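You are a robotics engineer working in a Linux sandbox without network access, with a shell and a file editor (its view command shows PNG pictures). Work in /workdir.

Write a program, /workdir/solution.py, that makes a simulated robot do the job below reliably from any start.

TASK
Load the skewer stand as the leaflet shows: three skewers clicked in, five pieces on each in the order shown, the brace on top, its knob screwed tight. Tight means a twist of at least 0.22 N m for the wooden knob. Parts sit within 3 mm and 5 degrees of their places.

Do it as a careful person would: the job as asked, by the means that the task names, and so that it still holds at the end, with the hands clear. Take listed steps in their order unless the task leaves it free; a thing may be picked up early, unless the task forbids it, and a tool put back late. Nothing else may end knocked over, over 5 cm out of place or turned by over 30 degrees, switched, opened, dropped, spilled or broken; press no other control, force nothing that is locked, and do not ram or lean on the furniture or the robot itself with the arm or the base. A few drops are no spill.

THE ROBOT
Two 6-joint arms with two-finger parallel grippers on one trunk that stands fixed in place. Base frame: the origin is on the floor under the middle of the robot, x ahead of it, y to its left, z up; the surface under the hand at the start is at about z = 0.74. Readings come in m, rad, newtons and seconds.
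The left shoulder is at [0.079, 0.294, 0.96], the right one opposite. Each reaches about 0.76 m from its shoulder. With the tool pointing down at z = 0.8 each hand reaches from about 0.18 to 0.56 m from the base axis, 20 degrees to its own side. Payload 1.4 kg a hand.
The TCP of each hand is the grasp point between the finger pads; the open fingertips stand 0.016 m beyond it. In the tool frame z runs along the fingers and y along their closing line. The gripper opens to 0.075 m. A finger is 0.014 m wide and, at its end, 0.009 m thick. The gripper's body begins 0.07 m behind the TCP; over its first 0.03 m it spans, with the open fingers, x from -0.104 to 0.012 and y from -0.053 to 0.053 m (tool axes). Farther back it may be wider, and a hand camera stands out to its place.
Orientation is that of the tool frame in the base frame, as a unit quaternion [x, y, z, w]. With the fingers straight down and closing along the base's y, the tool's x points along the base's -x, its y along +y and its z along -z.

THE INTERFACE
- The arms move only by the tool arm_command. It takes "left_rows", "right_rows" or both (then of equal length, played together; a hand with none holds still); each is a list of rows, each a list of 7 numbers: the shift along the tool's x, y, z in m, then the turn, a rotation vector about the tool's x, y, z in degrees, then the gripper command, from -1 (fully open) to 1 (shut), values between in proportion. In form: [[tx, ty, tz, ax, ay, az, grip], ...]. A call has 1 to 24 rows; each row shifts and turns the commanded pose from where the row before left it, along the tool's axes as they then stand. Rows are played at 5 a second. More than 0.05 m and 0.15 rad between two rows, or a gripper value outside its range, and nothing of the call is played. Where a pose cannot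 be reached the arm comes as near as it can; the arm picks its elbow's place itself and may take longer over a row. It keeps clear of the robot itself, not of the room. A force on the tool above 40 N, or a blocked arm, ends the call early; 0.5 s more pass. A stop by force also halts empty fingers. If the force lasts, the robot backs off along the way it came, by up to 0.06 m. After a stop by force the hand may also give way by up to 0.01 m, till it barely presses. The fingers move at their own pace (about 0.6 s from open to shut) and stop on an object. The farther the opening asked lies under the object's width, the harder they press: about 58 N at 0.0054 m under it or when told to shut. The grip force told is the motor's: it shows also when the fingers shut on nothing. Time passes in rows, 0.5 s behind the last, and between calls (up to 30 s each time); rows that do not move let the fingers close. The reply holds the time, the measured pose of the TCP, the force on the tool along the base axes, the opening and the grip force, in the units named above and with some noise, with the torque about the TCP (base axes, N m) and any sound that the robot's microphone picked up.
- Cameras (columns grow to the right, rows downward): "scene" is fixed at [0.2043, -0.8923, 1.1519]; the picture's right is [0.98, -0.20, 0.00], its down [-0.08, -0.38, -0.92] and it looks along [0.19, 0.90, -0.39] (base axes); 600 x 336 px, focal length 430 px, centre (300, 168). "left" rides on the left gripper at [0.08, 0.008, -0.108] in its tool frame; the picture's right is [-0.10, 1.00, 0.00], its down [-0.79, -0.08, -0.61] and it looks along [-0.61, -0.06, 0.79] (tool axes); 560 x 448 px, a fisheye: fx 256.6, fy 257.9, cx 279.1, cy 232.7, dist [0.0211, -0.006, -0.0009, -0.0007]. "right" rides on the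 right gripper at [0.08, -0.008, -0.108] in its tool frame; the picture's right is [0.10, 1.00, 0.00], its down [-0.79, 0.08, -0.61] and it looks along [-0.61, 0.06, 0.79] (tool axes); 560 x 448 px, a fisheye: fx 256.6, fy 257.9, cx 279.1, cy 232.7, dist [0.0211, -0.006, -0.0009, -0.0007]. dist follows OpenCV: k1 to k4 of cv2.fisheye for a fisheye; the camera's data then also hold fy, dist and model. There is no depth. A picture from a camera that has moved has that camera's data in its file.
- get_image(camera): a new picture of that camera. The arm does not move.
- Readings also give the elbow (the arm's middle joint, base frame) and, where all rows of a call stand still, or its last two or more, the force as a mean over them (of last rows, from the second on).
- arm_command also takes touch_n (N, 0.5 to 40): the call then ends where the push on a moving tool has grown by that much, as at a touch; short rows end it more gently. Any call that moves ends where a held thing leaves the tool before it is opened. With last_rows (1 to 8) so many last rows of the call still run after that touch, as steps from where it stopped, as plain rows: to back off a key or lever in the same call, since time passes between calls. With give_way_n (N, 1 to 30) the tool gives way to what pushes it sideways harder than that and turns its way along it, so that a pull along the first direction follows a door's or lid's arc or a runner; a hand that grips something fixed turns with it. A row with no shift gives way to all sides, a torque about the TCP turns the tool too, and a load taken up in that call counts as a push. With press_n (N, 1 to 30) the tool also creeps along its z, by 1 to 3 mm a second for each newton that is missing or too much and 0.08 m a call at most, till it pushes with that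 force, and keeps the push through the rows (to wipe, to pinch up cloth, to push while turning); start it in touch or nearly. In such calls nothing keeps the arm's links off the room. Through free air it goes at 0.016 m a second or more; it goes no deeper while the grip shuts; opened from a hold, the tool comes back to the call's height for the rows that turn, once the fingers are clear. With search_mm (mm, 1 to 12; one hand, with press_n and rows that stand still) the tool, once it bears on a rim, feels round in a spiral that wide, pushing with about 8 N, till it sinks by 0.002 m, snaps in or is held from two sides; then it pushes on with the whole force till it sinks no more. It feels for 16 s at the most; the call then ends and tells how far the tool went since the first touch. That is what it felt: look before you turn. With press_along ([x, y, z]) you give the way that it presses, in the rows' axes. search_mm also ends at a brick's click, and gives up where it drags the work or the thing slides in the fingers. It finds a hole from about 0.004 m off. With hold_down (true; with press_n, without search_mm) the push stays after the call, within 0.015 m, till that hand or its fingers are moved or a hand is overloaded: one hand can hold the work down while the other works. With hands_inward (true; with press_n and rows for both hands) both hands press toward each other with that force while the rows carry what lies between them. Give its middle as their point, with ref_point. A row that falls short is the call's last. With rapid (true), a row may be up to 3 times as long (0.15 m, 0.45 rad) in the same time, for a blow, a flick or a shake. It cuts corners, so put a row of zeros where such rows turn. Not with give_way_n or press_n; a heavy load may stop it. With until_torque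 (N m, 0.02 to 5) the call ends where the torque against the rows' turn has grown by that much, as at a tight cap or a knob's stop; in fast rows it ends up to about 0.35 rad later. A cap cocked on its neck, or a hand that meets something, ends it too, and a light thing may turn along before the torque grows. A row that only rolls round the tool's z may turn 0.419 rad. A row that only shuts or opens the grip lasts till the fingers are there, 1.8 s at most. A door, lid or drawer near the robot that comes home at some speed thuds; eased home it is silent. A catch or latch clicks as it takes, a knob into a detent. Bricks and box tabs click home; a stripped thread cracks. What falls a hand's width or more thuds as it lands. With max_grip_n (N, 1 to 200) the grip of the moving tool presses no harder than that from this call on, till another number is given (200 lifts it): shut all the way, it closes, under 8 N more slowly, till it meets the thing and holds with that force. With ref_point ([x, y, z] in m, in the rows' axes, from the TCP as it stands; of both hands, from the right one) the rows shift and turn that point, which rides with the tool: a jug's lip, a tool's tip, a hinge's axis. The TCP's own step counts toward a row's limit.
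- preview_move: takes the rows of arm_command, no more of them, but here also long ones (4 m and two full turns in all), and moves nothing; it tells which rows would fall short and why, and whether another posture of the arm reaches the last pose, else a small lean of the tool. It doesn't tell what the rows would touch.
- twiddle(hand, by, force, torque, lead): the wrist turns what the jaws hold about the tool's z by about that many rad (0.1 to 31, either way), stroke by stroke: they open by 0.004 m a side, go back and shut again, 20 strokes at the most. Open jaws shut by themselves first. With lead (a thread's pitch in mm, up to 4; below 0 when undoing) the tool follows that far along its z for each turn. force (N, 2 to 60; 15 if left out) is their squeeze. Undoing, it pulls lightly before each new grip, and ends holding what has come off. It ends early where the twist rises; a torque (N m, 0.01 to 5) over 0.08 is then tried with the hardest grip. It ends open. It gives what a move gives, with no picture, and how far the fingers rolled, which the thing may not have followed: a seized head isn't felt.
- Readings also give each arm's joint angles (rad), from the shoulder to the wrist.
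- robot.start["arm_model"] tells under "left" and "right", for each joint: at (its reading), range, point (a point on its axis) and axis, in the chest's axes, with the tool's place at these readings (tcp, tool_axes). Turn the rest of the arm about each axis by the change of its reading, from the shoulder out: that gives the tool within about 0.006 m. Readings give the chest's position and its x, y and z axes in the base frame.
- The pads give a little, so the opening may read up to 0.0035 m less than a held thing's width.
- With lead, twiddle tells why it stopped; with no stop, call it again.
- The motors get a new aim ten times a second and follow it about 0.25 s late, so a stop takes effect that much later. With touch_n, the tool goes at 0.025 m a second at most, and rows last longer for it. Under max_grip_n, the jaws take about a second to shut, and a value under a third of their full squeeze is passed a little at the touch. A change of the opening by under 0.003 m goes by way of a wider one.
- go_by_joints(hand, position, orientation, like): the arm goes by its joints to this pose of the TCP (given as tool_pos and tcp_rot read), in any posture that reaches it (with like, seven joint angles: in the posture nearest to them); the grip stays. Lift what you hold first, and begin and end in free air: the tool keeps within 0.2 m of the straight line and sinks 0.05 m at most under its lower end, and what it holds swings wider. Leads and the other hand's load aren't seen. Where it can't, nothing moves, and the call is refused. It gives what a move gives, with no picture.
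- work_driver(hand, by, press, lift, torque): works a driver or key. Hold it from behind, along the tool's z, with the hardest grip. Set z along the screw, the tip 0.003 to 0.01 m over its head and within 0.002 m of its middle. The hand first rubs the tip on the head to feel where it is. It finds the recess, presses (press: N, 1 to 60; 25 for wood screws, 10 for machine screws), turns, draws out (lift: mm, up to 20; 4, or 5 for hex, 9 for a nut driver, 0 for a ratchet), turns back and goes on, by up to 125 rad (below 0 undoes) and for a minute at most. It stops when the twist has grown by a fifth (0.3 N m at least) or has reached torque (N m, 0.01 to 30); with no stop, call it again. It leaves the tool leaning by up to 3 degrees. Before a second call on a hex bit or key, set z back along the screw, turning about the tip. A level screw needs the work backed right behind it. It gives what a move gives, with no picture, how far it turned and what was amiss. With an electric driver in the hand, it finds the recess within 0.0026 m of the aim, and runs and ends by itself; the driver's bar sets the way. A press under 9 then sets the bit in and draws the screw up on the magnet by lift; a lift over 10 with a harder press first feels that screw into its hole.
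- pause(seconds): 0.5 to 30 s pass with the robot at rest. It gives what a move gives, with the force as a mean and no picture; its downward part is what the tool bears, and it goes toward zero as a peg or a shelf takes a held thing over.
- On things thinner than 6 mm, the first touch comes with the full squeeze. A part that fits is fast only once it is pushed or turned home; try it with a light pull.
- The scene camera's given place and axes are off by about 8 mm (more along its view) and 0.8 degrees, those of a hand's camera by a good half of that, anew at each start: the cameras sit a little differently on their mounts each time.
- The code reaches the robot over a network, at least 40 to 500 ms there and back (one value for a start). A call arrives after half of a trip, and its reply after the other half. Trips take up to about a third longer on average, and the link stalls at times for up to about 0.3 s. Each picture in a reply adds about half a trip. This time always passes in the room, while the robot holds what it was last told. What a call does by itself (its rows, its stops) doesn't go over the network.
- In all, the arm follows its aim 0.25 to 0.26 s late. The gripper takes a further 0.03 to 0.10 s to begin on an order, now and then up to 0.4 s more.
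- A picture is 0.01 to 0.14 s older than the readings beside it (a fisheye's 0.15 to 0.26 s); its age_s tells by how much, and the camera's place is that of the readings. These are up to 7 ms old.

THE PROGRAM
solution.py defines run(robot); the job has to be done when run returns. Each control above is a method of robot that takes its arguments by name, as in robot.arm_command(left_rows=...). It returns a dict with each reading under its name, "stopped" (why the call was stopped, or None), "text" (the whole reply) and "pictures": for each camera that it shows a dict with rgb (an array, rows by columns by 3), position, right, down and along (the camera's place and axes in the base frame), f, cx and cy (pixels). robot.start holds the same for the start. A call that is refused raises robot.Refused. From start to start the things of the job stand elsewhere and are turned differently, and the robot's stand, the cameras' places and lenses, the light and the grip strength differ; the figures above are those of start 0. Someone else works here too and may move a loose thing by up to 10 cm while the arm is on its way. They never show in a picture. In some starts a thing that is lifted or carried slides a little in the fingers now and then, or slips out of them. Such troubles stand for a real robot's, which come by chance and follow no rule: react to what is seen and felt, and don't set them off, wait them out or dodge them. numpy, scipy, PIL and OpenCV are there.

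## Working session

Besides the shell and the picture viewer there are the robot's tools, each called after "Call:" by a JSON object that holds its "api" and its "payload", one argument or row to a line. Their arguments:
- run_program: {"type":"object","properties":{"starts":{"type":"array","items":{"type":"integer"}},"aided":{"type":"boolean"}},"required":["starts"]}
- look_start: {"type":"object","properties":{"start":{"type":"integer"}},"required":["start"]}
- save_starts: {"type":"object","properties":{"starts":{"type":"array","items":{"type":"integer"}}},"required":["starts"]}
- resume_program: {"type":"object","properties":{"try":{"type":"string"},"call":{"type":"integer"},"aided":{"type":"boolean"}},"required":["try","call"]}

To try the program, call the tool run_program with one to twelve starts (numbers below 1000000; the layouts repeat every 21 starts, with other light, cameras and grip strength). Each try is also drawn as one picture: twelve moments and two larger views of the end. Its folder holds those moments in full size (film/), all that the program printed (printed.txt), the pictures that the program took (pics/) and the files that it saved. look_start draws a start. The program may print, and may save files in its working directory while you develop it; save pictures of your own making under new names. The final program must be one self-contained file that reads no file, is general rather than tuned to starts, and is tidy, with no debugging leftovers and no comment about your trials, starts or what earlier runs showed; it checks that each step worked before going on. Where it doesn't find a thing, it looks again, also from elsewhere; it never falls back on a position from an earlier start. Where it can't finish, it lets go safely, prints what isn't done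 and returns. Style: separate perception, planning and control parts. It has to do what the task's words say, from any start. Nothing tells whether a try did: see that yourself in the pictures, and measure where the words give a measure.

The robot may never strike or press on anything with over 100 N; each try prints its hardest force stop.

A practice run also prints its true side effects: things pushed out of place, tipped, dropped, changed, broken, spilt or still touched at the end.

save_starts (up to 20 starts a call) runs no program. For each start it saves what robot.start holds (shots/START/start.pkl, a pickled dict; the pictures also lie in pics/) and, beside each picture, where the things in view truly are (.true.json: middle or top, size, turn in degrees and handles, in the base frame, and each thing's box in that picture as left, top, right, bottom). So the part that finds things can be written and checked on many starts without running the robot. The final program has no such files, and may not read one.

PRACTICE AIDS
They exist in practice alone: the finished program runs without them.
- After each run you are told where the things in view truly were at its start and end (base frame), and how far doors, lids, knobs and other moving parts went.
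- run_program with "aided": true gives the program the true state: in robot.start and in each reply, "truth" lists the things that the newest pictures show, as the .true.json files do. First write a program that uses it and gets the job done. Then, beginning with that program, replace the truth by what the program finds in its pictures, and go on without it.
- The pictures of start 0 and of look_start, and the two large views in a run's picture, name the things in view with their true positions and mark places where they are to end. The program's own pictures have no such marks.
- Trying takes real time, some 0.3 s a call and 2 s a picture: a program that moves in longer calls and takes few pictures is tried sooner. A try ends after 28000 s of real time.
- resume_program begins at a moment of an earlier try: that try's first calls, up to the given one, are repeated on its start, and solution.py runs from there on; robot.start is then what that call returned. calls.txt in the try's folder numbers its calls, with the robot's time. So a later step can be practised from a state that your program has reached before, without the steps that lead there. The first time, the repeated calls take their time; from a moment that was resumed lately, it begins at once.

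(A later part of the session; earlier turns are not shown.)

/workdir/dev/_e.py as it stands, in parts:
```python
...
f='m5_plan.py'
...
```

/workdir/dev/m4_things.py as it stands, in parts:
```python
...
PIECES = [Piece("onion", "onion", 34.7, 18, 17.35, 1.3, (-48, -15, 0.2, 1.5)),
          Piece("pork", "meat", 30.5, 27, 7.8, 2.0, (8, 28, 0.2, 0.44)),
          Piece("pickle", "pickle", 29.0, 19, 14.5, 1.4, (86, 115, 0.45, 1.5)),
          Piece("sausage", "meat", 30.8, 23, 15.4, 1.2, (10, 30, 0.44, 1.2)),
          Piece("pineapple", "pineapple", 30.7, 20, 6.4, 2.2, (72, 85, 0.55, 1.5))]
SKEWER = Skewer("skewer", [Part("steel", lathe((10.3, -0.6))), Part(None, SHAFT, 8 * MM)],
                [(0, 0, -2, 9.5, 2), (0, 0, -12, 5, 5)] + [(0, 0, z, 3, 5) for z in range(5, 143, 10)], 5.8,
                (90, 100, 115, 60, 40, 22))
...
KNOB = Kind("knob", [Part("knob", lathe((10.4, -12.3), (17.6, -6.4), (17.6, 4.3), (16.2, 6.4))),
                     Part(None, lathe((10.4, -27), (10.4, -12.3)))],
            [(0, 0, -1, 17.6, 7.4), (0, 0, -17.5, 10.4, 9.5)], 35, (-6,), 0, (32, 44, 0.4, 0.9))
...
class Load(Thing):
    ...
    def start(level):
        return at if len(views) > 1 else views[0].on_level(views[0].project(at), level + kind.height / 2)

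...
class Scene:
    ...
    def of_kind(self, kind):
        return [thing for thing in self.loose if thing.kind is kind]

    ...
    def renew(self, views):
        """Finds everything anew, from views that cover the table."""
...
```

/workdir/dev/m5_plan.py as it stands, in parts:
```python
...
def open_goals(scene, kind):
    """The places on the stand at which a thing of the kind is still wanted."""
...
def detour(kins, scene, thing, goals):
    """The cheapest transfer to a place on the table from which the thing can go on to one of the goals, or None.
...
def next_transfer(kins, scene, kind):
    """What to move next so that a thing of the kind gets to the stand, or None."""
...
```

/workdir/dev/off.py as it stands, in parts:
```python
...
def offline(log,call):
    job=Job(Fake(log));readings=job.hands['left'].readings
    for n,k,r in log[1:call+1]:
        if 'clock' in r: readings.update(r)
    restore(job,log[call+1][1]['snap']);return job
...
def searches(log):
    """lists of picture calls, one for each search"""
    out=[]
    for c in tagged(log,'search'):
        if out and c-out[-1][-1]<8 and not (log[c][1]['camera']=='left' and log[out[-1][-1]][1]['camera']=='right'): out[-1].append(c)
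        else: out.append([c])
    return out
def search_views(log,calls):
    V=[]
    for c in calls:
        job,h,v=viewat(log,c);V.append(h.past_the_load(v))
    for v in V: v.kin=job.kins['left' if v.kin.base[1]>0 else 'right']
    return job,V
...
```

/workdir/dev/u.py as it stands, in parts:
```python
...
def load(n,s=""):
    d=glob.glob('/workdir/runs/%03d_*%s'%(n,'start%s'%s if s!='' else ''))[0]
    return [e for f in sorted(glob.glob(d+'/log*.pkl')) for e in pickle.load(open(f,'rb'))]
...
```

```bash
cd /workdir; tail -45 runs/047_start500/printed.txt | cut -c1-220; tail -5 runs/047_start500/calls.txt; ls runs/047_start500/pics | tail -5
```

```text
      aim [-1.95 -0.72] twist 0.0 height 11.4
    in hand [ 1.21  0.35 -1.41] [-0.2  -9.68 -1.01] agree 0.87
    stand [3.97 1.92 2.92] [-0.29  0.31  0.21] agree 0.79
    miss [ 2.49 -1.58] height 11.8 lean 2.9
      aim [ 2.49 -1.58] twist 0.0 height 11.8
      aim [-1.07 -0.38] twist 0.0 height 15.1
    dipped 2.0 off [1.58 1.49] F [-1.7  0.4 -0.1]
    lowered 75.9 of 79.0 off [-2.17  1.44] F [-0.1  0.2  1. ] gap 30.1
    stand [ 1.95 -0.6   4.17] [-0.3   0.06  0.1 ] agree 0.77
    shows 0.8732881
[340 526s] sausage left [571.28  77.76 756.49] to [489.77 -16.24 850.  ] cost 0.81 tilt 27 hold 38
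    ways ['22: 0.77', '20: 0.75', '3: 0.61', '81: 0.63']
    examine [-0.29  2.12 -0.58] tilt 22 agree 0.77
    at [-0.46 -1.58 -0.56] [-0.94  0.5   0.61] agree 0.71
    short [-0.85 -3.55  1.67] [-2.4  1.9 -0.5]
    gap 29.9 held [-0.97 -0.33  1.57]
    in hand [-2.4  -0.36  0.21] [-2.07  1.3   2.73] agree 0.73
    stand [2.53 0.81 2.84] [-0.13 -0.    0.39] agree 0.75
    miss [3.29 1.76] height 19.8 lean 2.3
      aim [0.93 0.5 ] twist 0.0 height 9.0
    in hand [-1.39 -0.57 -1.1 ] [ 0.13 -9.16  1.64] agree 0.90
    stand [2.09 1.33 2.45] [-0.02  0.07  0.66] agree 0.71
    miss [ 2.03 -0.36] height 9.7 lean 2.5
      aim [ 2.03 -0.36] twist 0.0 height 9.7
      aim [-0.23 -0.44] twist 0.0 height 10.7
    dipped -2.2 off [0.72 0.08] F [ 0.3 -0.2 -0.5]
    lowered 73.1 of 79.0 off [-1.48 -1.51] F [-0.8  0.4  0.4] gap 30.0
    stand [2.27 0.46 2.69] [-0.11 -0.09  0.16] agree 0.71
    shows 0.8675308
[362 560s] sausage right [360.   290.27 762.66] to [ 488.86 -127.09  850.  ] cost 1.24 tilt 48 hold 48
    ways ['7: 0.24', '86: 0.58', '21: 0.55', '4: 0.21']
    examine [3.33 9.82 3.36] tilt 86 agree 0.58
Setback with the sausage: it lies otherwise than it seemed
[365 571s] sausage left [363.32 300.09 766.02] to [ 343.72 -231.28  755.4 ] cost 2.99 tilt 34 hold -52
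    ways ['86: 0.62', '1: 0.93', '1: 0.93', '85: 0.62']
    examine [ -1.7  -10.82  -4.52] tilt 1 agree 0.93
Setback with the sausage: it lies otherwise than it seemed
[369 587s] sausage right [361.63 289.27 761.5 ] to [ 488.86 -127.09  850.  ] cost 2.22 tilt 48 hold 48
    ways ['3: 0.21', '85: 0.58', '32: 0.78', '2: 0.20']
    examine [-1.19  4.83  5.86] tilt 32 agree 0.78
Setback with the sausage: it lies otherwise than it seemed
[373 597s] sausage left [360.44 294.1  767.36] to [ 488.86 -127.09  886.  ] cost 3.66 tilt 17 hold 48
    ways ['16: 0.59', '3: 0.77', '49: 0.46', '93: 0.38']
    examine [-1.03 -3.4  -5.86] tilt 3 agree 0.77
Setback with the sausage: it lies otherwise than it seemed
373 597.3 s get_image
374 601.7 s arm_command
375 604.7 s arm_command
376 607.7 s arm_command
377 607.8 s get_image
414_left.png
418_right.json
418_right.png
422_left.json
422_left.png
```

```bash
cd /workdir/dev; sed -n 303,652p m4_things.py
```

```text
    return Pose(middle - MIDWAY * axis, about(2, bearing(axis)) @ about(1, angle_between(axis, UP)))


def contrast(view, points, offset, spread=(0,)):
    """How much the colour at each point differs from that at offset on either side, from 0 to 1.

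    A change of tint counts more than one of brightness, as shadows and highlights keep their tint.
    """
    def colour(way):
        level = np.log(sample(view.image, view.project(points + way * offset)) + 20)
        return 4 * level - 3 * level.mean(-1, keepdims=True)

    beside = np.array([colour(1), colour(-1)])
    return np.mean([np.tanh(2.5 * norm(colour(way) - beside).min(0)) for way in spread], 0)


def profiles(views, line, axis):
    """How clearly a shaft shows at each point of a line, and how clearly a collar."""
    rod, wings, weights = 0.0, 0.0, 0.3
    for view in views:
        sight = unit(line - view.pose.p)
        side = unit(np.cross(axis, sight))
        past = np.cross(side, sight) * (6 + 9 * abs(np.sum(sight * axis, -1, keepdims=True))) * MM
        weight = view.sees(line) * np.minimum(0.3 / norm(line - view.pose.p), 1) ** 4
        rod = rod + weight * (contrast(view, line, 5.5 * MM * side, (-0.3, 0, 0.3)) * view.at("grey", line) - 0.25)
        wings = wings + weight * sum(contrast(view, line + way * 7 * MM * side, past) for way in (1, -1)) / 2
        weights = weights + weight
    return rod / weights, wings / weights


def slide_along(views, shaft, reach, ways):
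    """How well a skewer's length and its collar show on the axis of shaft, and its pose, within reach (mm) of that."""
    z = np.arange(-100 - reach, 101 + reach) * MM
    rod, wings = profiles(views, shaft.points(np.outer(MIDWAY + z, UP)), shaft.axis)
    options = []
    for middle, way in itertools.product(np.arange(-reach, reach + 1) * MM, ways):
        ahead = way * (z - middle) + MIDWAY
        inside, collar = (ahead > SKEWER.foot[2]) & (ahead < SKEWER_LENGTH - 3 * MM), abs(ahead + 2 * MM) < 2.5 * MM
        options.append((rod[inside & ~collar].sum() / 30 + wings[collar].mean(), middle, way))
    print('      ways', ['%.2f %.0f' % (max(o for o in options if o[2] == w)[0], max(o for o in options if o[2] == w)[1] / MM) for w in ways])  #DEV
    clarity, middle, way = max(options)
    return clarity, along(shaft.point((MIDWAY + middle) * UP), way * shaft.axis)


def recentre(view, pose):
    """How well a skewer that doesn't stand shows in one view, and its pose, shifted and turned level to suit that."""
    shifts = np.mgrid[-12:13, -12:13].reshape(2, -1, 1) * MM
    a, b = pose.points(np.outer([0, 2 * MIDWAY], UP))[:, None] + shifts * unit(np.cross(UP, pose.axis))
    best = np.argmax(profiles([view], np.linspace(a, b, 40), unit(b - a))[0].mean(0) - 10 * abs(shifts).sum((0, 2)))
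    clarity, found = slide_along([view], along((a[best] + b[best]) / 2, unit(b[best] - a[best])), 15, [1])
    print('    recentre', (found.p - pose.p) / MM, 'clarity %.2f' % clarity)  #DEV
    return clarity, SKEWER.like(found, pose)


def fit_fallen(views, pose):
    """Fits a skewer that doesn't stand, on about the axis of pose: first its shaft, then all of it."""
    def fit_at(start, parts, slide):
        spread = np.r_[2.5, 2.5, slide, 2, 2.5, 1] * np.repeat([MM, DEG], 3)
        return Fit(views, parts, lambda x: start @ Pose(x[:3], turn(x[3:])), spread, (4, 3, 2))

    clarity, pose = slide_along(views, fit_at(pose, SKEWER.PROFILE[2:], 0.1).pose, 36, [1, -1])
    fit = fit_at(pose, SKEWER.PROFILE, 2)
    fit.merit = clarity * fit.agreement
    print('    fallen', fit.pose.p / MM, fit.pose.axis, 'clarity %.2f agree %.2f' % (clarity, fit.agreement))  #DEV
    return fit


def find_fallen(views, table, standing):
    """The skewers, other than those standing, that lie or lean anywhere on the table, the clearest first."""
    tried, fits = [], []
    for share, middle, axis in steel_lines(views, table):
        if share > 0.4 and len(tried) < 6 and all(norm(middle - other) > 0.02 for other in tried):
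            tried.append(middle)
            fits.append(fit_fallen(views, along(middle, axis)))
    poses = [thing.pose for thing in standing]
    for fit in sorted(fits, key=lambda fit: -fit.merit):
        if fit.merit > 1.3 and all(norm(np.cross(pose.axis, fit.pose.points(SHAFT) - pose.p)).max() > 0.025 for pose in poses):
            poses.append(fit.pose)
    return [Thing(SKEWER, pose) for pose in poses[len(standing):]]


def spot(view, kinds):
    """(kind, middle) for each patch that has the colour and about the size of a thing on the table."""
    spots = []
    for kind in kinds:
        for blob in view.blobs(kind.name, 30):
            at = view.on_level(blob.mean(0), TABLE + (0.022 if kind is KNOB else BOARD / 2 + kind.height / 2))
            if kind.matches(view, blob) and 0.15 < at[0] < 0.9 and abs(at[1]) < 0.7:
                rim = silhouette(view, Pose(at), kind.parts[0].body)[1]
                size = len(blob) / cv2.contourArea(rim.astype(np.float32))
                if (0.25 if kind is KNOB else 0.5) < size < 1.5 and sample(view.free, rim).mean() > 0.85:
                    spots.append((kind, at))
    return spots


def gather(views, kinds, stand):
    """(kind, middle, views that show it) for each thing spotted, the best attested first."""
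    groups = []
    for view in views:
        for kind, at in spot(view, kinds):
            if norm(stand.points(SOCKETS)[:, :2] - at[:2]).min() < 0.022:
                continue
            sight = at - view.pose.p
            entry = (at, (sight[2] / norm(sight) ** 2) ** 4, view)
            group = next((g for k, g in groups if k is kind and norm(g[0][0] - at) < 0.024), None)
            if group is None:
                groups.append((kind, [entry]))
            else:
                group.append(entry)
                group.sort(key=lambda e: -e[1])
    groups.sort(key=lambda item: -sum(e[1] ** 0.25 for e in item[1]))
    return [(kind, np.average([e[0] for e in group], 0, [e[1] for e in group]), [e[2] for e in group])
            for kind, group in groups]


def hole_evidence(views, kind, pose):
    """How clearly a dark hole shows where a piece at pose would have one, from 0 to 1."""
    if kind not in PIECES:
        return 0.7
    evidence, weights = 0.0, 0.1
    for view in views:
        z = np.sign(facing(view, pose)) * kind.height / 2 / MM
        hole, flesh = (view.at("shade", pose.points(lathe((r, z), corners=10))).mean() for r in (1.5, 8))
        weight = max(abs(facing(view, pose)) - 0.25, 0)
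        evidence, weights = evidence + weight * np.clip((hole - flesh) / 0.4, 0, 1), weights + weight
    return evidence / weights


def fit_resting(views, kind, at, R, level, tilt_spread, reaches=(5, 3, 2)):
    """Fits a thing whose lowest point rests at level, starting from the attitude R."""
    def place(x):
        turned = turn(x[3:]) @ R
        return Pose([at[0] + x[0], at[1] + x[1], level + x[2] - (kind.body @ turned[2]).min()], turned)

    spread = [0.008, 0.008, 1.2 * MM, tilt_spread, tilt_spread, 25 * DEG]
    return Fit(views, kind.parts, place, spread, reaches)


def resting_poses(views, kind, at, levels, by_edge):
    """How a piece or the knob near at may lie: (score, pose) for flat, leaning and on its side, the best first."""
    def best(attitudes, levels, tilt_spread, penalty):
        fits = [fit_resting(views, kind, start(level), R, level, tilt_spread) for R in attitudes for level in levels]
        scores = [fit.agreement + 0.3 * hole_evidence(views, kind, fit.pose) for fit in fits]
        return max(scores) - penalty, fits[np.argmax(scores)].pose

    def start(level):
        return at if len(views) > 1 else views[0].on_level(views[0].project(at), level + kind.height / 2)

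    yaws = [about(2, yaw * DEG) for yaw in ((0, 30, 60) if kind.symmetry else (0,))]
    ways = [about(2, azimuth * DEG) for azimuth in range(0, 360, 45)]
    found = [best(yaws + [about(0, np.pi)] * (kind is KNOB), levels, 0.3 * DEG, 0.0)]
    if found[0][0] < 1.08:
        leaning_ = [way @ about(1, 25 * DEG) @ way.T @ found[0][1].R for way in ways[::2]]
        lying = [way @ about(1, 70 * DEG) for way in ways] if kind is KNOB else [way @ about(1, np.pi / 2) for way in ways[:4]]
        found += [best(leaning_, levels[:1], 15 * DEG, 0.07 if by_edge else 0.2), best(lying, levels, 3 * DEG, 0.07)]
    return sorted(found, key=lambda item: -item[0])


class Landmark:
    """A fixed outline for the bundle adjustment; spread is (level shift, height, tilt, turn)."""

    def __init__(self, parts, pose, spread=(0.03, 1e-5, 1e-5, 10 * DEG)):
        self.parts, self.pose, self.spread = parts, pose, np.array(spread)[[0, 0, 1, 2, 2, 3]]


def adjust(views, landmarks, arms, reach, matches=None):
    """Bundle adjustment: the joint errors of the given arms, the views' poses and the landmarks' poses together."""
    if matches is None:
        matches = [(i, j, trace(view, mark.pose, mark.parts, reach))
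                   for i, view in enumerate(views) for j, mark in enumerate(landmarks)]
    rows = [(np.full(found.sum(), i), np.full(found.sum(), j), points[found],
             unit(np.cross(*(views[i].rays(edge[found] + k * normal[found, ::-1] * [1, -1]) for k in (0, 1))))
             @ views[i].pose.R * views[i].focal[0])
            for i, j, (points, edge, normal, found) in matches if found.sum() > max(8, 0.5 * len(found))]
    if not rows:
        return
    seen_in, part_of, points, planes = (np.concatenate(column) for column in zip(*rows))
    q, mounts = np.array([view.q for view in views]), stack([view.mount for view in views])
    read = stack([view.kin.true_pose(view.q) for view in views])
    places, freedom = stack([mark.pose for mark in landmarks]), np.array([mark.spread for mark in landmarks])
    slack = np.repeat([0.8 * MM, 0.15 * DEG], 3)
    sizes = np.cumsum([len(arms) * len(Kinematics.ERROR_SPREAD), 6 * len(views)])

    def unpack(x):
        errors, strays, moves = np.split(x, sizes)
        errors = errors.reshape(-1, len(Kinematics.ERROR_SPREAD)) * Kinematics.ERROR_SPREAD
        tools = Pose(read.p, read.R)
        for kin, error in zip(arms, errors):
            own = np.array([view.kin is kin for view in views])
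            tool = kin.true_pose(q[own], error)
            tools.p[own], tools.R[own] = tool.p, tool.R
        return errors, (tools @ mounts).nudged(strays.reshape(-1, 6) * slack), places.nudged(moves.reshape(-1, 6) * freedom)

    def misses(x):
        _, cameras, poses = unpack(x)
        relative = (cameras[:, None].inverse() @ poses[None])[seen_in, part_of]
        return np.sum(unit(relative.point(points)) * planes, 1)

    start = np.concatenate([*(kin.error / Kinematics.ERROR_SPREAD for kin in arms), np.zeros(6 * len(views + landmarks))])
    errors, cameras, poses = unpack(descend(misses, start, reach, len(points))[0])
    for kin, error in zip(arms, errors):
        kin.error = error
    for i, view in enumerate(views):
        view.pose = cameras[i]
    for j, mark in enumerate(landmarks):
        mark.pose = poses[j]


def calibrate(views):
    """Finds the arms' joint errors from the survey.

    Returns the poses of the stand and the boards, and whether the stand kept its place all through the views.
    """
    parts, guesses, matches = RIM_PARTS + SOCKET_PARTS, [], []
    for i, view in enumerate(views):
        guess = guess_stand(view)
        fit = guess and fit_from_afar(view, parts, guess, (0.02, 4 * DEG), (12, 8, 4, 2))
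        if fit and fit.agreement > 0.55:
            guesses.append(guess)
            matches.append((i, 0, trace(view, fit.pose, parts, 2)))
    arms = list(dict.fromkeys(views[i].kin for i, *_ in matches))
    if len(arms) < 2:
        return None, {}, False
    stand = Landmark(parts, on_table(np.median([guess.p for guess in guesses], 0), bearing(guesses[0].R[:, 0])))
    for reach in (60, 4):
        adjust(views, [stand], arms, reach, matches)
    pose, boards = register(views, stand, arms)
    print('    steady', [round(fit_pose([views[i]], parts, pose, (MM, MM, 1e-5, 1e-5), (2,)).agreement, 2) for i, *_ in matches])  #DEV
    return pose, boards, all(fit_pose([views[i]], parts, pose, (MM, MM, 1e-5, 1e-5), (2,)).agreement > 0.3 for i, *_ in matches)


def register(views, stand, arms=()):
    """Makes the views agree on the stand (a landmark), the boards and the pieces; returns the first two's poses."""
    boards = {name: find_board(views, name) for name in BOARD_SIZES}
    boards = {name: Landmark(board_parts(name), pose) for name, pose in boards.items() if pose}
    landmarks = [stand, *boards.values()]
    adjust(views, landmarks, arms, 6)
    for kind, at, shown in gather(views, PIECES, stand.pose)[:15]:
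        fit = max((fit_pose(shown, kind.parts, Pose(at, about(2, yaw * DEG)), (0.006, 0.005, 1e-4, 25 * DEG), (5, 3))
                   for yaw in ((0, 30, 60) if kind.symmetry else (0,))), key=lambda fit: fit.support)
        if len(shown) > 2 and fit.agreement > 0.6:
            landmarks.append(Landmark(kind.parts, fit.pose, (0.02, 3 * MM, 1e-4, 5 * DEG)))
    for reach in (3, 2):
        adjust(views, landmarks, arms, reach)
    return stand.pose, {name: board.pose for name, board in boards.items()}


def colour_share(views, thing):
    """How much of a thing's middle shows its material in most views; not a number where it is out of sight."""
    material, points = thing.kind.parts[0].material, thing.pose.points(0.6 * thing.kind.parts[0].body)
    shares = [view.at(material, points[view.sees(points)]).mean() for view in views if view.sees(points).mean() > 0.7]
    return np.median(shares) if shares else np.nan


def refit(view, kind, pose, spread, frame=None, roughly=True):
    """A thing from close by; spread is how far it may have shifted (mm) and turned (degrees) in frame."""
    spread = np.array(spread) * np.repeat([MM, DEG], 3)
    return track(view, kind.close_up(view, pose), pose, frame or Pose(pose.p), spread, kind in PIECES, roughly)


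def fit_in_hand(view, load):
    """How a thing sits in the jaws: mostly as it was taken, but it may have slid down or pivoted."""
    kind, tool, taken = load.kind, view.tool, view.tool @ load.taken
    across = unit(np.cross(tool.R[:, 1], taken.axis))
    grip = Pose(tool.point(ANCHOR), np.transpose([across, np.cross(taken.axis, across), taken.axis]))

    def moved(pivot=0, drop=0, twist=0):
        return grip @ Pose(-drop * MM * UP, about(1, pivot * DEG) @ about(2, twist * DEG)) @ grip.inverse() @ taken

    def merit(fit):
        shift = (fit.pose @ taken.inverse()).point(grip.p) - grip.p
        return fit.merit - 12 * norm(shift) - 0.004 / DEG * angle_between(fit.pose.axis, taken.axis)

    if kind is SKEWER:
        return fit_held_skewer(view, load, grip, moved)
    firm = (1.8, 1.5, 3, 3, 4, 6)
    fits = [refit(view, kind, taken, firm, grip, roughly=False)]
    fits += [refit(view, kind, moved(twist=twist), firm, grip) for twist in ((0, -11, 11, -22, 22) if kind is BRACE else (0,))]
    if kind.skin or max(fit.agreement for fit in fits) < 0.62:
        starts = [tool @ load.pose, moved(drop=8), moved(drop=16), *map(moved, (-26, -12, 12, 26))]
        fits += [refit(view, kind, start, (3, 1.5, 5, 3, 8, 10), grip) for start in starts]
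    return max(fits, key=merit)


def fit_held_skewer(view, load, grip, moved):
    """A skewer hangs straight and slides down, and pivots only if its foot is caught.

    Its shaft looks the same either way, so the fits are rated by the collar alone, which a brass socket resembles.
    """
    def rated(pivot, drop, spread, roughly=True):
        fit = refit(view, SKEWER, moved(pivot, drop), spread, grip, roughly)
        collar = SKEWER.close_up(view, fit.pose)[0]._replace(material=None)
        brassy = view.at("brass", fit.pose.points(0.7 * collar.body)).mean()
        fit.agreement = agreement(view, fit.pose, collar) * ramp(brassy, 0.6, 0.3)
        fit.merit = fit.agreement - 0.003 * abs(drop) - 0.1 * (pivot != 0) - 0.002 * abs(pivot)
        return fit

    deep = 1.2 if facing(view, moved()) > 0.7 else 2.5
    firm = (deep, 1, 1.5, 2, 3, 1) if load.bumped else (deep, 1, 5, 2, 0.7, 1)
    fits = [rated(0, 0, firm, roughly=False), rated(0, 0, firm)]
    if max(fit.agreement for fit in fits) < 0.75:
        fits += [rated(0, drop, (deep, 1, 5, 2, 0.7, 1)) for drop in range(8, 49, 8)]
    if max(fit.agreement for fit in fits) < 0.6:
        fits += [rated(pivot, drop, (deep, 1, 4, 2, 3, 1)) for pivot in range(-42, 67, 4) for drop in (0, 12, 24)]
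    return max(fits, key=lambda fit: fit.merit)


class Scene:
    """What is known of the table: the fixed things, the loose ones, what the stand carries and the grasps tried so far."""

    def __init__(self, views, stand, boards):
        self.stand, self.boards = stand, boards
        self.table = find_rectangle(views, "table", 0.0, TABLE_SIZE, 0.006, np.arange(-10, 11) * DEG)[1]
        self.leaflet = find_leaflet(views, stand)
        self.loose, self.fitted, self.tried = [], [], []
        self.take_stock(views)

    def with_stand_at(self, pose):
        """The scene once the stand, with whatever lies in its tray, has been carried to pose."""
        scene, carry = copy.copy(self), pose @ self.stand.inverse()
        scene.stand = pose
        scene.loose = [Thing(thing.kind, carry @ thing.pose) if self.in_tray(thing.pose.p) else thing for thing in self.loose]
        return scene

    def in_tray(self, at):
        return norm((at - self.stand.p)[:2]) < 0.1

    def of_kind(self, kind):
        return [thing for thing in self.loose if thing.kind is kind]

    def lacking(self, kind):
        """How many things of a kind are yet to go on the stand."""
        return WANTED[kind] - sum(thing.kind is kind for thing in self.fitted)

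    @property
    def next_kind(self):
        return next((kind for kind in WANTED if self.lacking(kind)), None)

    def seats(self, kind):
        """Where on the stand, in its frame, the things of a kind that are lacking belong."""
        if kind in (BRACE, KNOB):
            return [(SHOULDER_TOP if kind is BRACE else BRACE_TOP) * UP - kind.foot]
        return [at + self.stack_top(socket) * UP - kind.foot * (kind in PIECES) for socket, at in enumerate(SOCKETS)
                if all(thing.kind is not kind for thing in self.on_socket(socket))]

    def on_socket(self, socket):
        """The skewer and the pieces on a socket, from the bottom up."""
        return [thing for thing in self.fitted if norm(thing.pose.p[:2] - SOCKETS[socket, :2]) < 0.01]

    def stack_top(self, socket):
```

```bash
cd /workdir/dev; cat rec.py; cat off.py; cat build.sh; cat t72.py; cat ov.sh
```

```text
# ---- development only ----
import pickle, time, glob as _glob, os as _os
KINDS_ = {k.name: k for k in PIECES + [SKEWER, BRACE, KNOB, STUD]}
def _enc(o):
    if isinstance(o, Pose): return ('@pose', o.p.copy(), o.R.copy())
    if isinstance(o, Kind): return ('@kind', o.name)
    if isinstance(o, Thing): return ('@thing', {k: _enc(v) for k, v in o.__dict__.items()})
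    if isinstance(o, list): return [_enc(v) for v in o]
    if isinstance(o, dict): return {k: _enc(v) for k, v in o.items()}
    if isinstance(o, np.ndarray): return o.copy()
    return o
def _dec(o):
    if isinstance(o, tuple) and o and isinstance(o[0], str):
        if o[0] == '@pose': return Pose(o[1], o[2])
        if o[0] == '@kind': return KINDS_[o[1]]
        if o[0] == '@thing':
            t = Thing.__new__(Load if 'taken' in o[1] else Thing); t.__dict__ = _dec(o[1]); return t
    if isinstance(o, list): return [_dec(v) for v in o]
    if isinstance(o, dict): return {k: _dec(v) for k, v in o.items()}
    return o
def snapshot(job):
    return dict(scene=job.scene and _enc(job.scene.__dict__),
                hands={s: _enc({**{k: v for k, v in h.__dict__.items() if k not in ('robot', 'readings', 'kin')}, 'error': h.kin.error, 'q': h.q, 'gap': h.gap}) for s, h in job.hands.items()})
def restore(job, snap):
    job.scene = Scene.__new__(Scene); job.scene.__dict__ = {'tried': [], **_dec(snap['scene'])}; job.scene.__dict__.setdefault('table', on_table([job.scene.boards['wood'].p[0] + 0.125, -0.035]))
    for s, h in job.hands.items():
        d = _dec(snap['hands'][s]); h.kin.error = d.pop('error'); d.pop('q'); d.pop('gap'); h.__dict__.update(d)
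class Rec:
    def __init__(s, robot):
        s._r=robot; s.start=robot.start; s.Refused=robot.Refused; s.log=[('start',{},robot.start)]; s.tag=''; s.n=0; s.job=None
    def __getattr__(s,n):
        f=getattr(s._r,n)
        def g(**k):
            s.n+=1
            snap=s.job and snapshot(s.job)
            r=f(**k); s.log.append((n,dict(k,tag=s.tag,snap=snap),r)); return r
        return g
    def save(s):
        s.log.append(('end',dict(snap=s.job and snapshot(s.job)),{}))
        for i in range(0,len(s.log),70): pickle.dump(s.log[i:i+70],open('log_%02d.pkl'%(i//70),'wb'))
def resumed(robot, folder, call):
    """A job in the state it had after the given call of an earlier try."""
    log=[e for f in sorted(_glob.glob('/workdir/runs/%s/log*.pkl'%folder)) for e in pickle.load(open(f,'rb'))]
    now=robot.start; robot.start=log[0][2]; job=Job(robot); readings=job.hands['left'].readings
    for n,k,r in log[1:call+1]:
        if 'clock' in r: readings.update(r)
    restore(job,log[call+1][1]['snap']); robot.log=log[:call+1]; robot.n=call; robot.job=job
    return job
_follow=Arm.follow
def _logged(self,goals,*p,**o):
    a=(self.q,self.aim-self.q,self.doubt.copy());r=_follow(self,goals,*p,**o)
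    self.robot.log[-1][1]['follow']=(self.side,*a,goals,self.q,self.aim-self.q);return r
Arm.follow=_logged
np.set_printoptions(suppress=True,precision=2,linewidth=200)
_run=run
_init=Job.__init__
def _job_init(self,robot):
    _init(self,robot); robot.job=self
Job.__init__=_job_init
def main(robot): _run(robot)
def run(robot):
    robot=Rec(robot)
    try: main(robot)
    finally: robot.save()
# offline job from a log: job=offline(log, call)
from lib import *
exec(compile(open('/workdir/dev/rec.py').read(),'rec.py','exec'))
class Fake:
    def __init__(s,log): s.start=log[0][2]; s.tag=''
def offline(log,call):
    job=Job(Fake(log));readings=job.hands['left'].readings
    for n,k,r in log[1:call+1]:
        if 'clock' in r: readings.update(r)
    restore(job,log[call+1][1]['snap']);return job
def viewat(log,call):
    """job state just before picture call `call`, and its view"""
    job=offline(log,call-1);n,k,r=log[call];h=job.hands[k['camera']]
    return job,h,View(r['pictures'][k['camera']],h.kin,h.q,h.mount,h.gap)
def tagged(log,word): return [i for i,(n,k,r) in enumerate(log) if n=='get_image' and k.get('tag','').startswith(word)]
np.set_printoptions(suppress=True,precision=3,linewidth=200)
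enc,dec=_enc,_dec
def cached(s):
    import pickle
    d,e=pickle.load(open('/workdir/dev/cache/scene_%d.pkl'%s,'rb'));S=Scene.__new__(Scene);S.__dict__={'tried':[],**_dec(d)};S.__dict__.setdefault('table',on_table([S.stand.p[0]+0.12,-0.035]))
    K,M=setup(load(7,0))
    for k in K: K[k].error=e[k]
    return K,S
def survey_views(log):
    first=min(i for i,(n,k,r) in enumerate(log) if k.get('snap') and k['snap']['scene'])
    job=offline(log,first);V=[]
    for c in [i for i,(n,k,r) in enumerate(log) if n=='get_image' and i<first][-12:]:
        n,k,r=log[c];h=job.hands[k['camera']]
        V.append(View(r['pictures'][k['camera']],h.kin,k['snap']['hands'][k['camera']]['q'],h.mount,0.075))
    return job,V
FULL=[(33,46),(33,211),(33,213),(33,218),(31,46),(31,57),(31,62),(20,44),(20,56),(20,53),(18,0),(18,7)]
def searches(log):
    """lists of picture calls, one for each search"""
    out=[]
    for c in tagged(log,'search'):
        if out and c-out[-1][-1]<8 and not (log[c][1]['camera']=='left' and log[out[-1][-1]][1]['camera']=='right'): out[-1].append(c)
        else: out.append([c])
    return out
def search_views(log,calls):
    V=[]
    for c in calls:
        job,h,v=viewat(log,c);V.append(h.past_the_load(v))
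    for v in V: v.kin=job.kins['left' if v.kin.base[1]>0 else 'right']
    return job,V
def cached_search(r,s,i,log=None):
    log=log or load(r,s);job,V=search_views(log,searches(log)[i])
    P,d=pickle.load(open('/workdir/dev/cache/search_%d_%d_%d.pkl'%(r,s,i),'rb'));job.scene.__dict__.update(dec(d))
    for v,p in zip(V,P): v.pose=Pose(*p)
    return job,V
#!/bin/bash
# build.sh dev [extra dev files...]: modules + recorder + extras -> solution.py;  build.sh: the final program
cd /workdir/dev
if [ $# -gt 0 ]; then shift; cat m[0-9]*.py rec.py "$@" > ../solution.py; else cat m[0-9]*.py | grep -v '#DEV$' > ../solution.py; fi
python -m py_compile ../solution.py && wc -l ../solution.py
from off import *
import sys
ims=[];lab=[]
for run,s,calls in eval(sys.argv[1]):
    log=load(run,s);P=[i for i,(n,k,r) in enumerate(log) if n=='get_image']
    for c in calls:
        c=min(i for i in P if i>=c)
        job,h,v=viewat(log,c);items=[]
        for t in job.scene.loose:
            if t.kind.skin and norm(t.pose.p-v.pose.p)<0.3: items.append((silhouette(v,t.pose,t.kind.body)[1],(0,255,255)))
        ims.append(draw(v,items,k=1));lab.append('%d %d %s'%(s,c,log[c][1]['tag']))
sheet(ims,'a',3,lab)
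#!/bin/bash
# incidents of a run: ov.sh 034_start219
for d in "$@"; do echo "== $d"; grep -nE -B1 "^Setback|^Lost|heard: [^s]" /workdir/runs/$d/printed.txt | grep -E "Setback|Lost|heard" | cut -c1-110 | head -${N:-14}; done
```

```bash
cat /sys/fs/cgroup/memory.events 2>/dev/null; cat /sys/fs/cgroup/memory.max /sys/fs/cgroup/memory.peak 2>/dev/null; dmesg 2>/dev/null | tail -5; free -m; cd /workdir; for d in runs/047_*; do echo $d $(stat -c %y $d/printed.txt | cut -c12-19) $(tail -1 $d/calls.txt); done; df -h /workdir | tail -1; du -sh runs
```

```text
               total        used        free      shared  buff/cache   available
Mem:            3987         278        3805          13          55        3709
Swap:              0           0           0
runs/047_start500 22:25:59 377 607.8 s get_image
runs/047_start501 22:43:00 559 1024.0 s arm_command
runs/047_start502 22:28:56 427 749.0 s arm_command
runs/047_start503 22:44:58 593 1149.4 s arm_command
runs/047_start504 22:45:29 676 1153.5 s arm_command
runs/047_start505 22:43:58 640 1070.2 s arm_command
runs/047_start506 22:40:57 536 983.6 s arm_command
runs/047_start507 22:41:48 524 1008.2 s arm_command
runs/047_start508 22:44:35 597 1153.5 s arm_command
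runs/047_start509 22:44:28 705 1330.3 s get_image
runs/047_start510 22:41:13 543 978.6 s arm_command
runs/047_start511 22:45:55 622 1120.5 s arm_command
/dev/vda        252G  9.4G   72G  12% /
7.2G	runs
```

```bash
cd /workdir; grep -E "^\[|Setback|survey|search|heard: [^s]|left the tool|set down|Giving|Not done" runs/047_start502/printed.txt | cut -c1-170; echo; grep -E "^\[|Setback|survey|search|heard: [^s]|left the tool|set down|Giving|Not done|ways|examine" runs/047_start509/printed.txt | cut -c1-170 | sed -n '55,200p'
```

```text
survey 24 stand [471.99 -75.95 740.  ] {'skewer': 3, 'onion': 3, 'pork': 3, 'pickle': 3, 'sausage': 3, 'pineapple': 3, 'brace': 1, 'knob': 1}
[24 30s] skewer right [ 570.13 -308.69  774.5 ] to [408.   -75.03 770.5 ] cost 0.25 tilt 25 hold 25
[53 80s] skewer right [ 568.59 -364.34  774.5 ] to [ 503.19 -131.82  770.5 ] cost 0.25 tilt 25 hold 25
[77 114s] skewer right [ 565.49 -419.3   774.5 ] to [504.79 -20.98 770.5 ] cost 0.35 tilt 25 hold 25
[99 146s] onion left [377.42 232.55 760.57] to [408.   -75.03 840.5 ] cost 1.44 tilt 32 hold 32
[122 185s] onion right [425.26 129.73 760.21] to [ 503.19 -131.82  855.5 ] cost 1.57 tilt 25 hold 25
[143 226s] onion left [321.54 348.57 749.83] to [504.79 -20.98 840.5 ] cost 1.73 tilt 38 hold 38
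[166 265s] pork left [548.14 361.28 753.2 ] to [408.   -75.03 836.  ] cost 1.07 tilt 32 hold 32
[187 302s] pork left [684.49 325.26 753.56] to [ 503.19 -131.82  881.  ] cost 2.60 tilt 48 hold 48
[220 350s] pork left [663.6  195.2  760.16] to [504.79 -20.98 836.  ] cost 4.99 tilt 39 hold 64
Setback with the pork: it isn't where it was
Setback with the pork: there is no way to take it
search 247 12 {'skewer': 0, 'onion': 0, 'pork': 1, 'pickle': 3, 'sausage': 3, 'pineapple': 3, 'brace': 1, 'knob': 1}
[247 400s] pork left [732.93 180.91 753.8 ] to [ 346.93 -228.07  753.5 ] cost 9.09 tilt 48 hold 48
Setback with the pork: it lies otherwise than it seemed
Setback with the pork: there is no way to take it
search 274 12 {'skewer': 0, 'onion': 0, 'pork': 1, 'pickle': 3, 'sausage': 3, 'pineapple': 3, 'brace': 1, 'knob': 2}
Setback with the pork: there is no way to take it
search 298 11 {'skewer': 0, 'onion': 0, 'pork': 1, 'pickle': 3, 'sausage': 3, 'pineapple': 3, 'brace': 1, 'knob': 2}
Setback with the pork: there is no way to take it
search 324 12 {'skewer': 0, 'onion': 0, 'pork': 1, 'pickle': 3, 'sausage': 3, 'pineapple': 3, 'brace': 1, 'knob': 1}
[324 546s] pork left [733.02 180.89 753.92] to [ 346.93 -228.07  753.5 ] cost 9.11 tilt 48 hold 48
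Setback with the pork: it lies otherwise than it seemed
Setback with the pork: there is no way to take it
search 351 12 {'skewer': 0, 'onion': 0, 'pork': 1, 'pickle': 3, 'sausage': 3, 'pineapple': 3, 'brace': 1, 'knob': 1}
Setback with the pork: there is no way to take it
search 375 11 {'skewer': 0, 'onion': 0, 'pork': 1, 'pickle': 3, 'sausage': 3, 'pineapple': 3, 'brace': 1, 'knob': 1}
Setback with the pork: there is no way to take it
search 401 12 {'skewer': 0, 'onion': 0, 'pork': 1, 'pickle': 3, 'sausage': 3, 'pineapple': 3, 'brace': 1, 'knob': 1}
Setback with the pork: there is no way to take it
search 426 12 {'skewer': 0, 'onion': 0, 'pork': 1, 'pickle': 3, 'sausage': 3, 'pineapple': 3, 'brace': 1, 'knob': 1}
    raise Setback(f"no {kind.name} is to be had")
<run_path>.Setback: no pork is to be had
Giving up: no pork is to be had
Not done: 1 x pork, 3 x pickle, 3 x sausage, 3 x pineapple, 1 x brace, 1 x knob, tightening the knob

    examine [ 1.14  1.79 -0.37] tilt 3 agree 0.88
    > 361 stopped in row 11 (left hand): the held thing left the tool; the commanded pose is now the measured one
Setback with the pineapple: it slipped out of the jaws
search 386 12 {'skewer': 0, 'onion': 0, 'pork': 0, 'pickle': 0, 'sausage': 0, 'pineapple': 3, 'brace': 1, 'knob': 1}
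[386 651s] pineapple right [417.18  84.65 760.16] to [ 383.32 -166.82  871.51] cost 0.40 tilt 25 hold 25
    ways ['4: 0.90', '4: 0.90', '5: 0.90', '92: 0.78']
    examine [ 1.36  2.45 -0.16] tilt 4 agree 0.90
[406 695s] pineapple left [387.36  38.89 756.92] to [ 287.43 -111.19  871.51] cost 1.16 tilt 18 hold 48
    ways ['29: 0.80', '29: 0.82', '10: 0.70', '83: 0.85']
    examine [-1.12 -4.08 -1.47] tilt 29 agree 0.80
[427 730s] pineapple left [195.61 200.14 750.71] to [383.55 -55.97 871.51] cost 3.89 tilt 20 hold -20
    ways ['4: 0.87', '4: 0.87']
    examine [-0.8   1.8  -0.71] tilt 4 agree 0.87
[446 760s] brace right [ 330.53 -355.9   765.61] to [ 351.43 -111.33  895.51] cost 0.07 tilt 9 hold 10
    ways ['0: 0.74']
    examine [2.45 1.   0.33] tilt 0 agree 0.74
[468 793s] knob right [ 438.59 -491.84  767.31] to [ 351.43 -111.33  944.01] cost 0.24 tilt 18 hold 18
    ways ['0: 0.76', '61: 0.68', '3: 0.68', '29: 0.53']
    examine [-3.23 -3.8  -0.31] tilt 0 agree 0.76
    > 479 heard: thud
    > 480 stopped in row 1 (right hand): the held thing left the tool; the commanded pose is now the measured one
Setback with the knob: it slipped out of the jaws
search 506 12 {'skewer': 0, 'onion': 0, 'pork': 0, 'pickle': 0, 'sausage': 0, 'pineapple': 0, 'brace': 0, 'knob': 1}
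[506 851s] knob right [ 338.95 -289.78  756.67] to [353.34 167.05 768.08] cost 2.62 tilt 30 hold 30
    ways ['180: 0.90', '7: 0.90', '7: 0.88', '70: 0.39']
    examine [ 3.74 -2.28 -0.27] tilt 180 agree 0.90
    set down [2.66 1.34 2.41]
[521 892s] knob left [353.34 167.05 769.01] to [488.27  88.27 777.  ] cost 1.00 tilt 38 hold 32
    ways ['82: 0.39', '86: 0.38', '174: 0.30', '159: 0.25']
    examine [-0.64 -0.06 -0.7 ] tilt 82 agree 0.39
Setback with the knob: it lies otherwise than it seemed
[525 907s] knob left [352.69 166.99 768.31] to [488.27  88.27 777.  ] cost 1.41 tilt 38 hold 44
    ways ['100: 0.72', '81: 0.39', '9: 0.29', '35: 0.32']
    examine [ 1.22  3.2  -0.24] tilt 100 agree 0.72
Setback with the knob: it lies otherwise than it seemed
[527 912s] knob right [353.92 170.2  768.06] to [415.61 168.18 768.09] cost 3.97 tilt 40 hold 40
Setback with the knob: it isn't where it was
Setback with the knob: it isn't to be seen
search 554 11 {'skewer': 0, 'onion': 0, 'pork': 0, 'pickle': 0, 'sausage': 0, 'pineapple': 0, 'brace': 0, 'knob': 1}
[554 969s] knob left [354.65 171.27 767.83] to [488.27  88.27 777.  ] cost 2.85 tilt 35 hold 44
    ways ['98: 0.69', '97: 0.68', '177: 0.30', '158: 0.36']
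    examine [-1.17 -1.55  0.19] tilt 98 agree 0.69
Setback with the knob: it lies otherwise than it seemed
[557 984s] knob right [353.48 169.72 768.02] to [415.61 168.18 768.09] cost 3.97 tilt 42 hold 40
Setback with the knob: it isn't where it was
Setback with the knob: it isn't to be seen
search 587 12 {'skewer': 0, 'onion': 0, 'pork': 0, 'pickle': 0, 'sausage': 0, 'pineapple': 0, 'brace': 0, 'knob': 1}
[587 1042s] knob left [354.02 169.58 769.47] to [278.27 228.27 777.  ] cost 1.19 tilt 39 hold -30
Setback with the knob: it isn't where it was
Setback with the knob: it isn't to be seen
search 614 12 {'skewer': 0, 'onion': 0, 'pork': 0, 'pickle': 0, 'sausage': 0, 'pineapple': 0, 'brace': 0, 'knob': 1}
[614 1100s] knob left [355.41 173.24 769.17] to [278.27 228.27 777.  ] cost 1.65 tilt 38 hold -40
Setback with the knob: it isn't where it was
Setback with the knob: it isn't to be seen
search 640 11 {'skewer': 0, 'onion': 0, 'pork': 0, 'pickle': 0, 'sausage': 0, 'pineapple': 0, 'brace': 0, 'knob': 1}
[640 1156s] knob left [354.53 170.69 767.87] to [488.27  88.27 777.  ] cost 4.47 tilt 39 hold 44
    ways ['104: 0.74', '75: 0.36', '2: 0.37', '29: 0.41']
    examine [-0.6  -1.33  0.25] tilt 104 agree 0.74
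Setback with the knob: it lies otherwise than it seemed
[643 1178s] knob left [353.93 169.36 768.12] to [275.64 218.47 768.08] cost 4.65 tilt 38 hold -38
    ways ['100: 0.74', '72: 0.40', '177: 0.25', '159: 0.29']
    examine [-0.13 -3.14 -0.05] tilt 100 agree 0.74
    set down [ 0.81 -0.71 -1.23]
[666 1230s] knob right [273.19 219.48 769.01] to [278.27 158.27 777.  ] cost 0.96 tilt 30 hold -40
    ways ['68: 0.67', '67: 0.75', '10: 0.74', '8: 0.72']
    examine [0.23 6.1  1.06] tilt 67 agree 0.75
Setback with the knob: it lies otherwise than it seemed
[670 1249s] knob left [273.42 225.58 770.06] to [489.51 227.55 778.18] cost 5.88 tilt 21 hold 64
    ways ['67: 0.30', '74: 0.35', '174: 0.44', '164: 0.46']
    examine [ -2.69  -3.28 -13.66] tilt 164 agree 0.46
Setback with the knob: it lies otherwise than it seemed
[674 1269s] knob left [270.73 222.29 756.4 ] to [423.34 149.48 768.08] cost 2.86 tilt 30 hold 30
    ways ['176: 0.26', '81: 0.52', '176: 0.27', '160: 0.16']
    examine [ 0.97 -6.23 11.99] tilt 81 agree 0.52
Setback with the knob: it lies otherwise than it seemed
[676 1276s] knob right [271.7  216.06 768.39] to [278.27 158.27 777.  ] cost 2.81 tilt 41 hold -40
Setback with the knob: it isn't where it was
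Setback with the knob: it isn't to be seen
search 705 12 {'skewer': 0, 'onion': 0, 'pork': 0, 'pickle': 0, 'sausage': 0, 'pineapple': 0, 'brace': 0, 'knob': 1}
    raise Setback(f"no headway with the {kind.name}")
<run_path>.Setback: no headway with the knob
Giving up: no headway with the knob
Not done: 1 x knob, tightening the knob
```

```bash
cd /workdir/dev; cat lib.py | head -30; cat u.py; cat > _a.py <<'E'
from off import *
import tracemalloc,time,resource
log=load(47,509)
print('rss after load',resource.getrusage(0).ru_maxrss/1e3)
def peak(name,f):
    tracemalloc.start();t=time.time();r=f();print(name,'peak MB %.0f'%(tracemalloc.get_traced_memory()[1]/1e6),'%.1fs'%(time.time()-t));tracemalloc.stop();return r
job=offline(log,24)
peak('skewer',lambda:next_transfer(job.kins,job.scene,SKEWER))
job=offline(log,386)
peak('pine',lambda:next_transfer(job.kins,job.scene,PIECES[4]))
t=job.scene.of_kind(PIECES[4])[0]
peak('pine detour',lambda:detour(job.kins,job.scene,t,open_goals(job.scene,PIECES[4])))
job=offline(log,521)
peak('knob',lambda:next_transfer(job.kins,job.scene,KNOB))
S=searches(log)
job,V=peak('views',lambda:search_views(log,S[0]))
peak('renew',lambda:job.scene.renew(V))
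E
python _a.py 2>&1 | grep -v "^    "
```

```text
import glob as _g
for _f in sorted(_g.glob('/workdir/dev/m[0-9]*.py')): exec(compile(open(_f).read(),_f,'exec'))
from u import *
import time
np.set_printoptions(suppress=True,precision=3,linewidth=200)
def setup(log):
    st=log[0][2];K={s:Kinematics(st['arm_model'][s],np.array(st['chest position'])) for s in ('left','right')};M={}
    for s in K:
        M[s]=Pose(st[s+'_tool_pos'],Rotation.from_quat(st[s+'_tcp_rot']).as_matrix()).inverse()@camera_pose(st['pictures'][s])
    return K,M
def mkview(p,K,M):
    s=p['side'];q=np.array(p['state'][s+'_joint angles'])[K[s].joints]
    v=View(p,K[s],q,M[s],p['state'][s+'_finger_gap']);v.side=s;v.tag=p.get('tag');v.truth=p.get('truth');return v
def draw(view, items, crop=None, k=2):
    im = cv2.resize(view.image.astype(np.uint8), None, fx=k, fy=k, interpolation=cv2.INTER_CUBIC)
    for uv, col in items:
        for u in np.atleast_2d(uv):
            if np.all(np.abs(u)<5000): cv2.circle(im, (int((u[0] + .5) * k), int((u[1] + .5) * k)), 1 if k>1 else 0, col, -1)
    if crop is not None:
        x, y, r = [int(c * k) for c in crop]; im = cv2.getRectSubPix(im, (2 * r, 2 * r), (x, y))
    else: im=im[:350*k]
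    return im
def overlay(v,pose,parts,reach=2):
    P,e,n,ok=trace(v,pose,parts,reach)
    return [(v.project(pose.points(P)),(0,255,255)),(e[ok],(255,0,0))]
def calibrated(log,n=99):
    K,M=setup(log);P=pics(log)
    for sd in K:
        V=[mkview(p,K,M) for p in P[:n] if p['side']==sd and p['state'][sd+'_finger_gap']>0.07]
        if V: M[sd]=fit_mount(V[:6])
import pickle,glob,cv2,numpy as np
def load(n,s=""):
    d=glob.glob('/workdir/runs/%03d_*%s'%(n,'start%s'%s if s!='' else ''))[0]
    return [e for f in sorted(glob.glob(d+'/log*.pkl')) for e in pickle.load(open(f,'rb'))]
def pics(log):
    out=[];st=dict(log[0][2])
    for n,k,r in log[1:]:
        if n=='get_image':
            p=dict(r['pictures'][k['camera']]);p['tag']=k.get('tag');p['side']=k['camera'];p['state']=dict(st);p['truth']=r.get('truth');out.append(p)
        elif 'clock' in r: st.update(r)
    return out
def sheet(ims,name,cols=3,labels=None,scale=1):
    ims=[np.ascontiguousarray(i[...,::-1]) for i in ims]
    if scale!=1: ims=[cv2.resize(i,None,fx=scale,fy=scale,interpolation=cv2.INTER_CUBIC if scale>1 else cv2.INTER_AREA) for i in ims]
    H=max(i.shape[0] for i in ims);W=max(i.shape[1] for i in ims)
    ims=[cv2.copyMakeBorder(i,0,H-i.shape[0],0,W-i.shape[1],0) for i in ims]
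    if labels:
        for i,l in zip(ims,labels): cv2.putText(i,str(l),(3,16),0,0.55,(0,255,255),1,cv2.LINE_AA)
    while len(ims)%cols: ims.append(ims[0]*0)
    cv2.imwrite(f'/workdir/v/{name}.png',np.vstack([np.hstack(ims[i:i+cols]) for i in range(0,len(ims),cols)]))
rss after load 284.604
skewer peak MB 142 1.8s
pine peak MB 192 3.3s
pine detour peak MB 242 11.4s
knob peak MB 81 4.9s
views peak MB 91 0.3s
renew peak MB 159 24.7s
```

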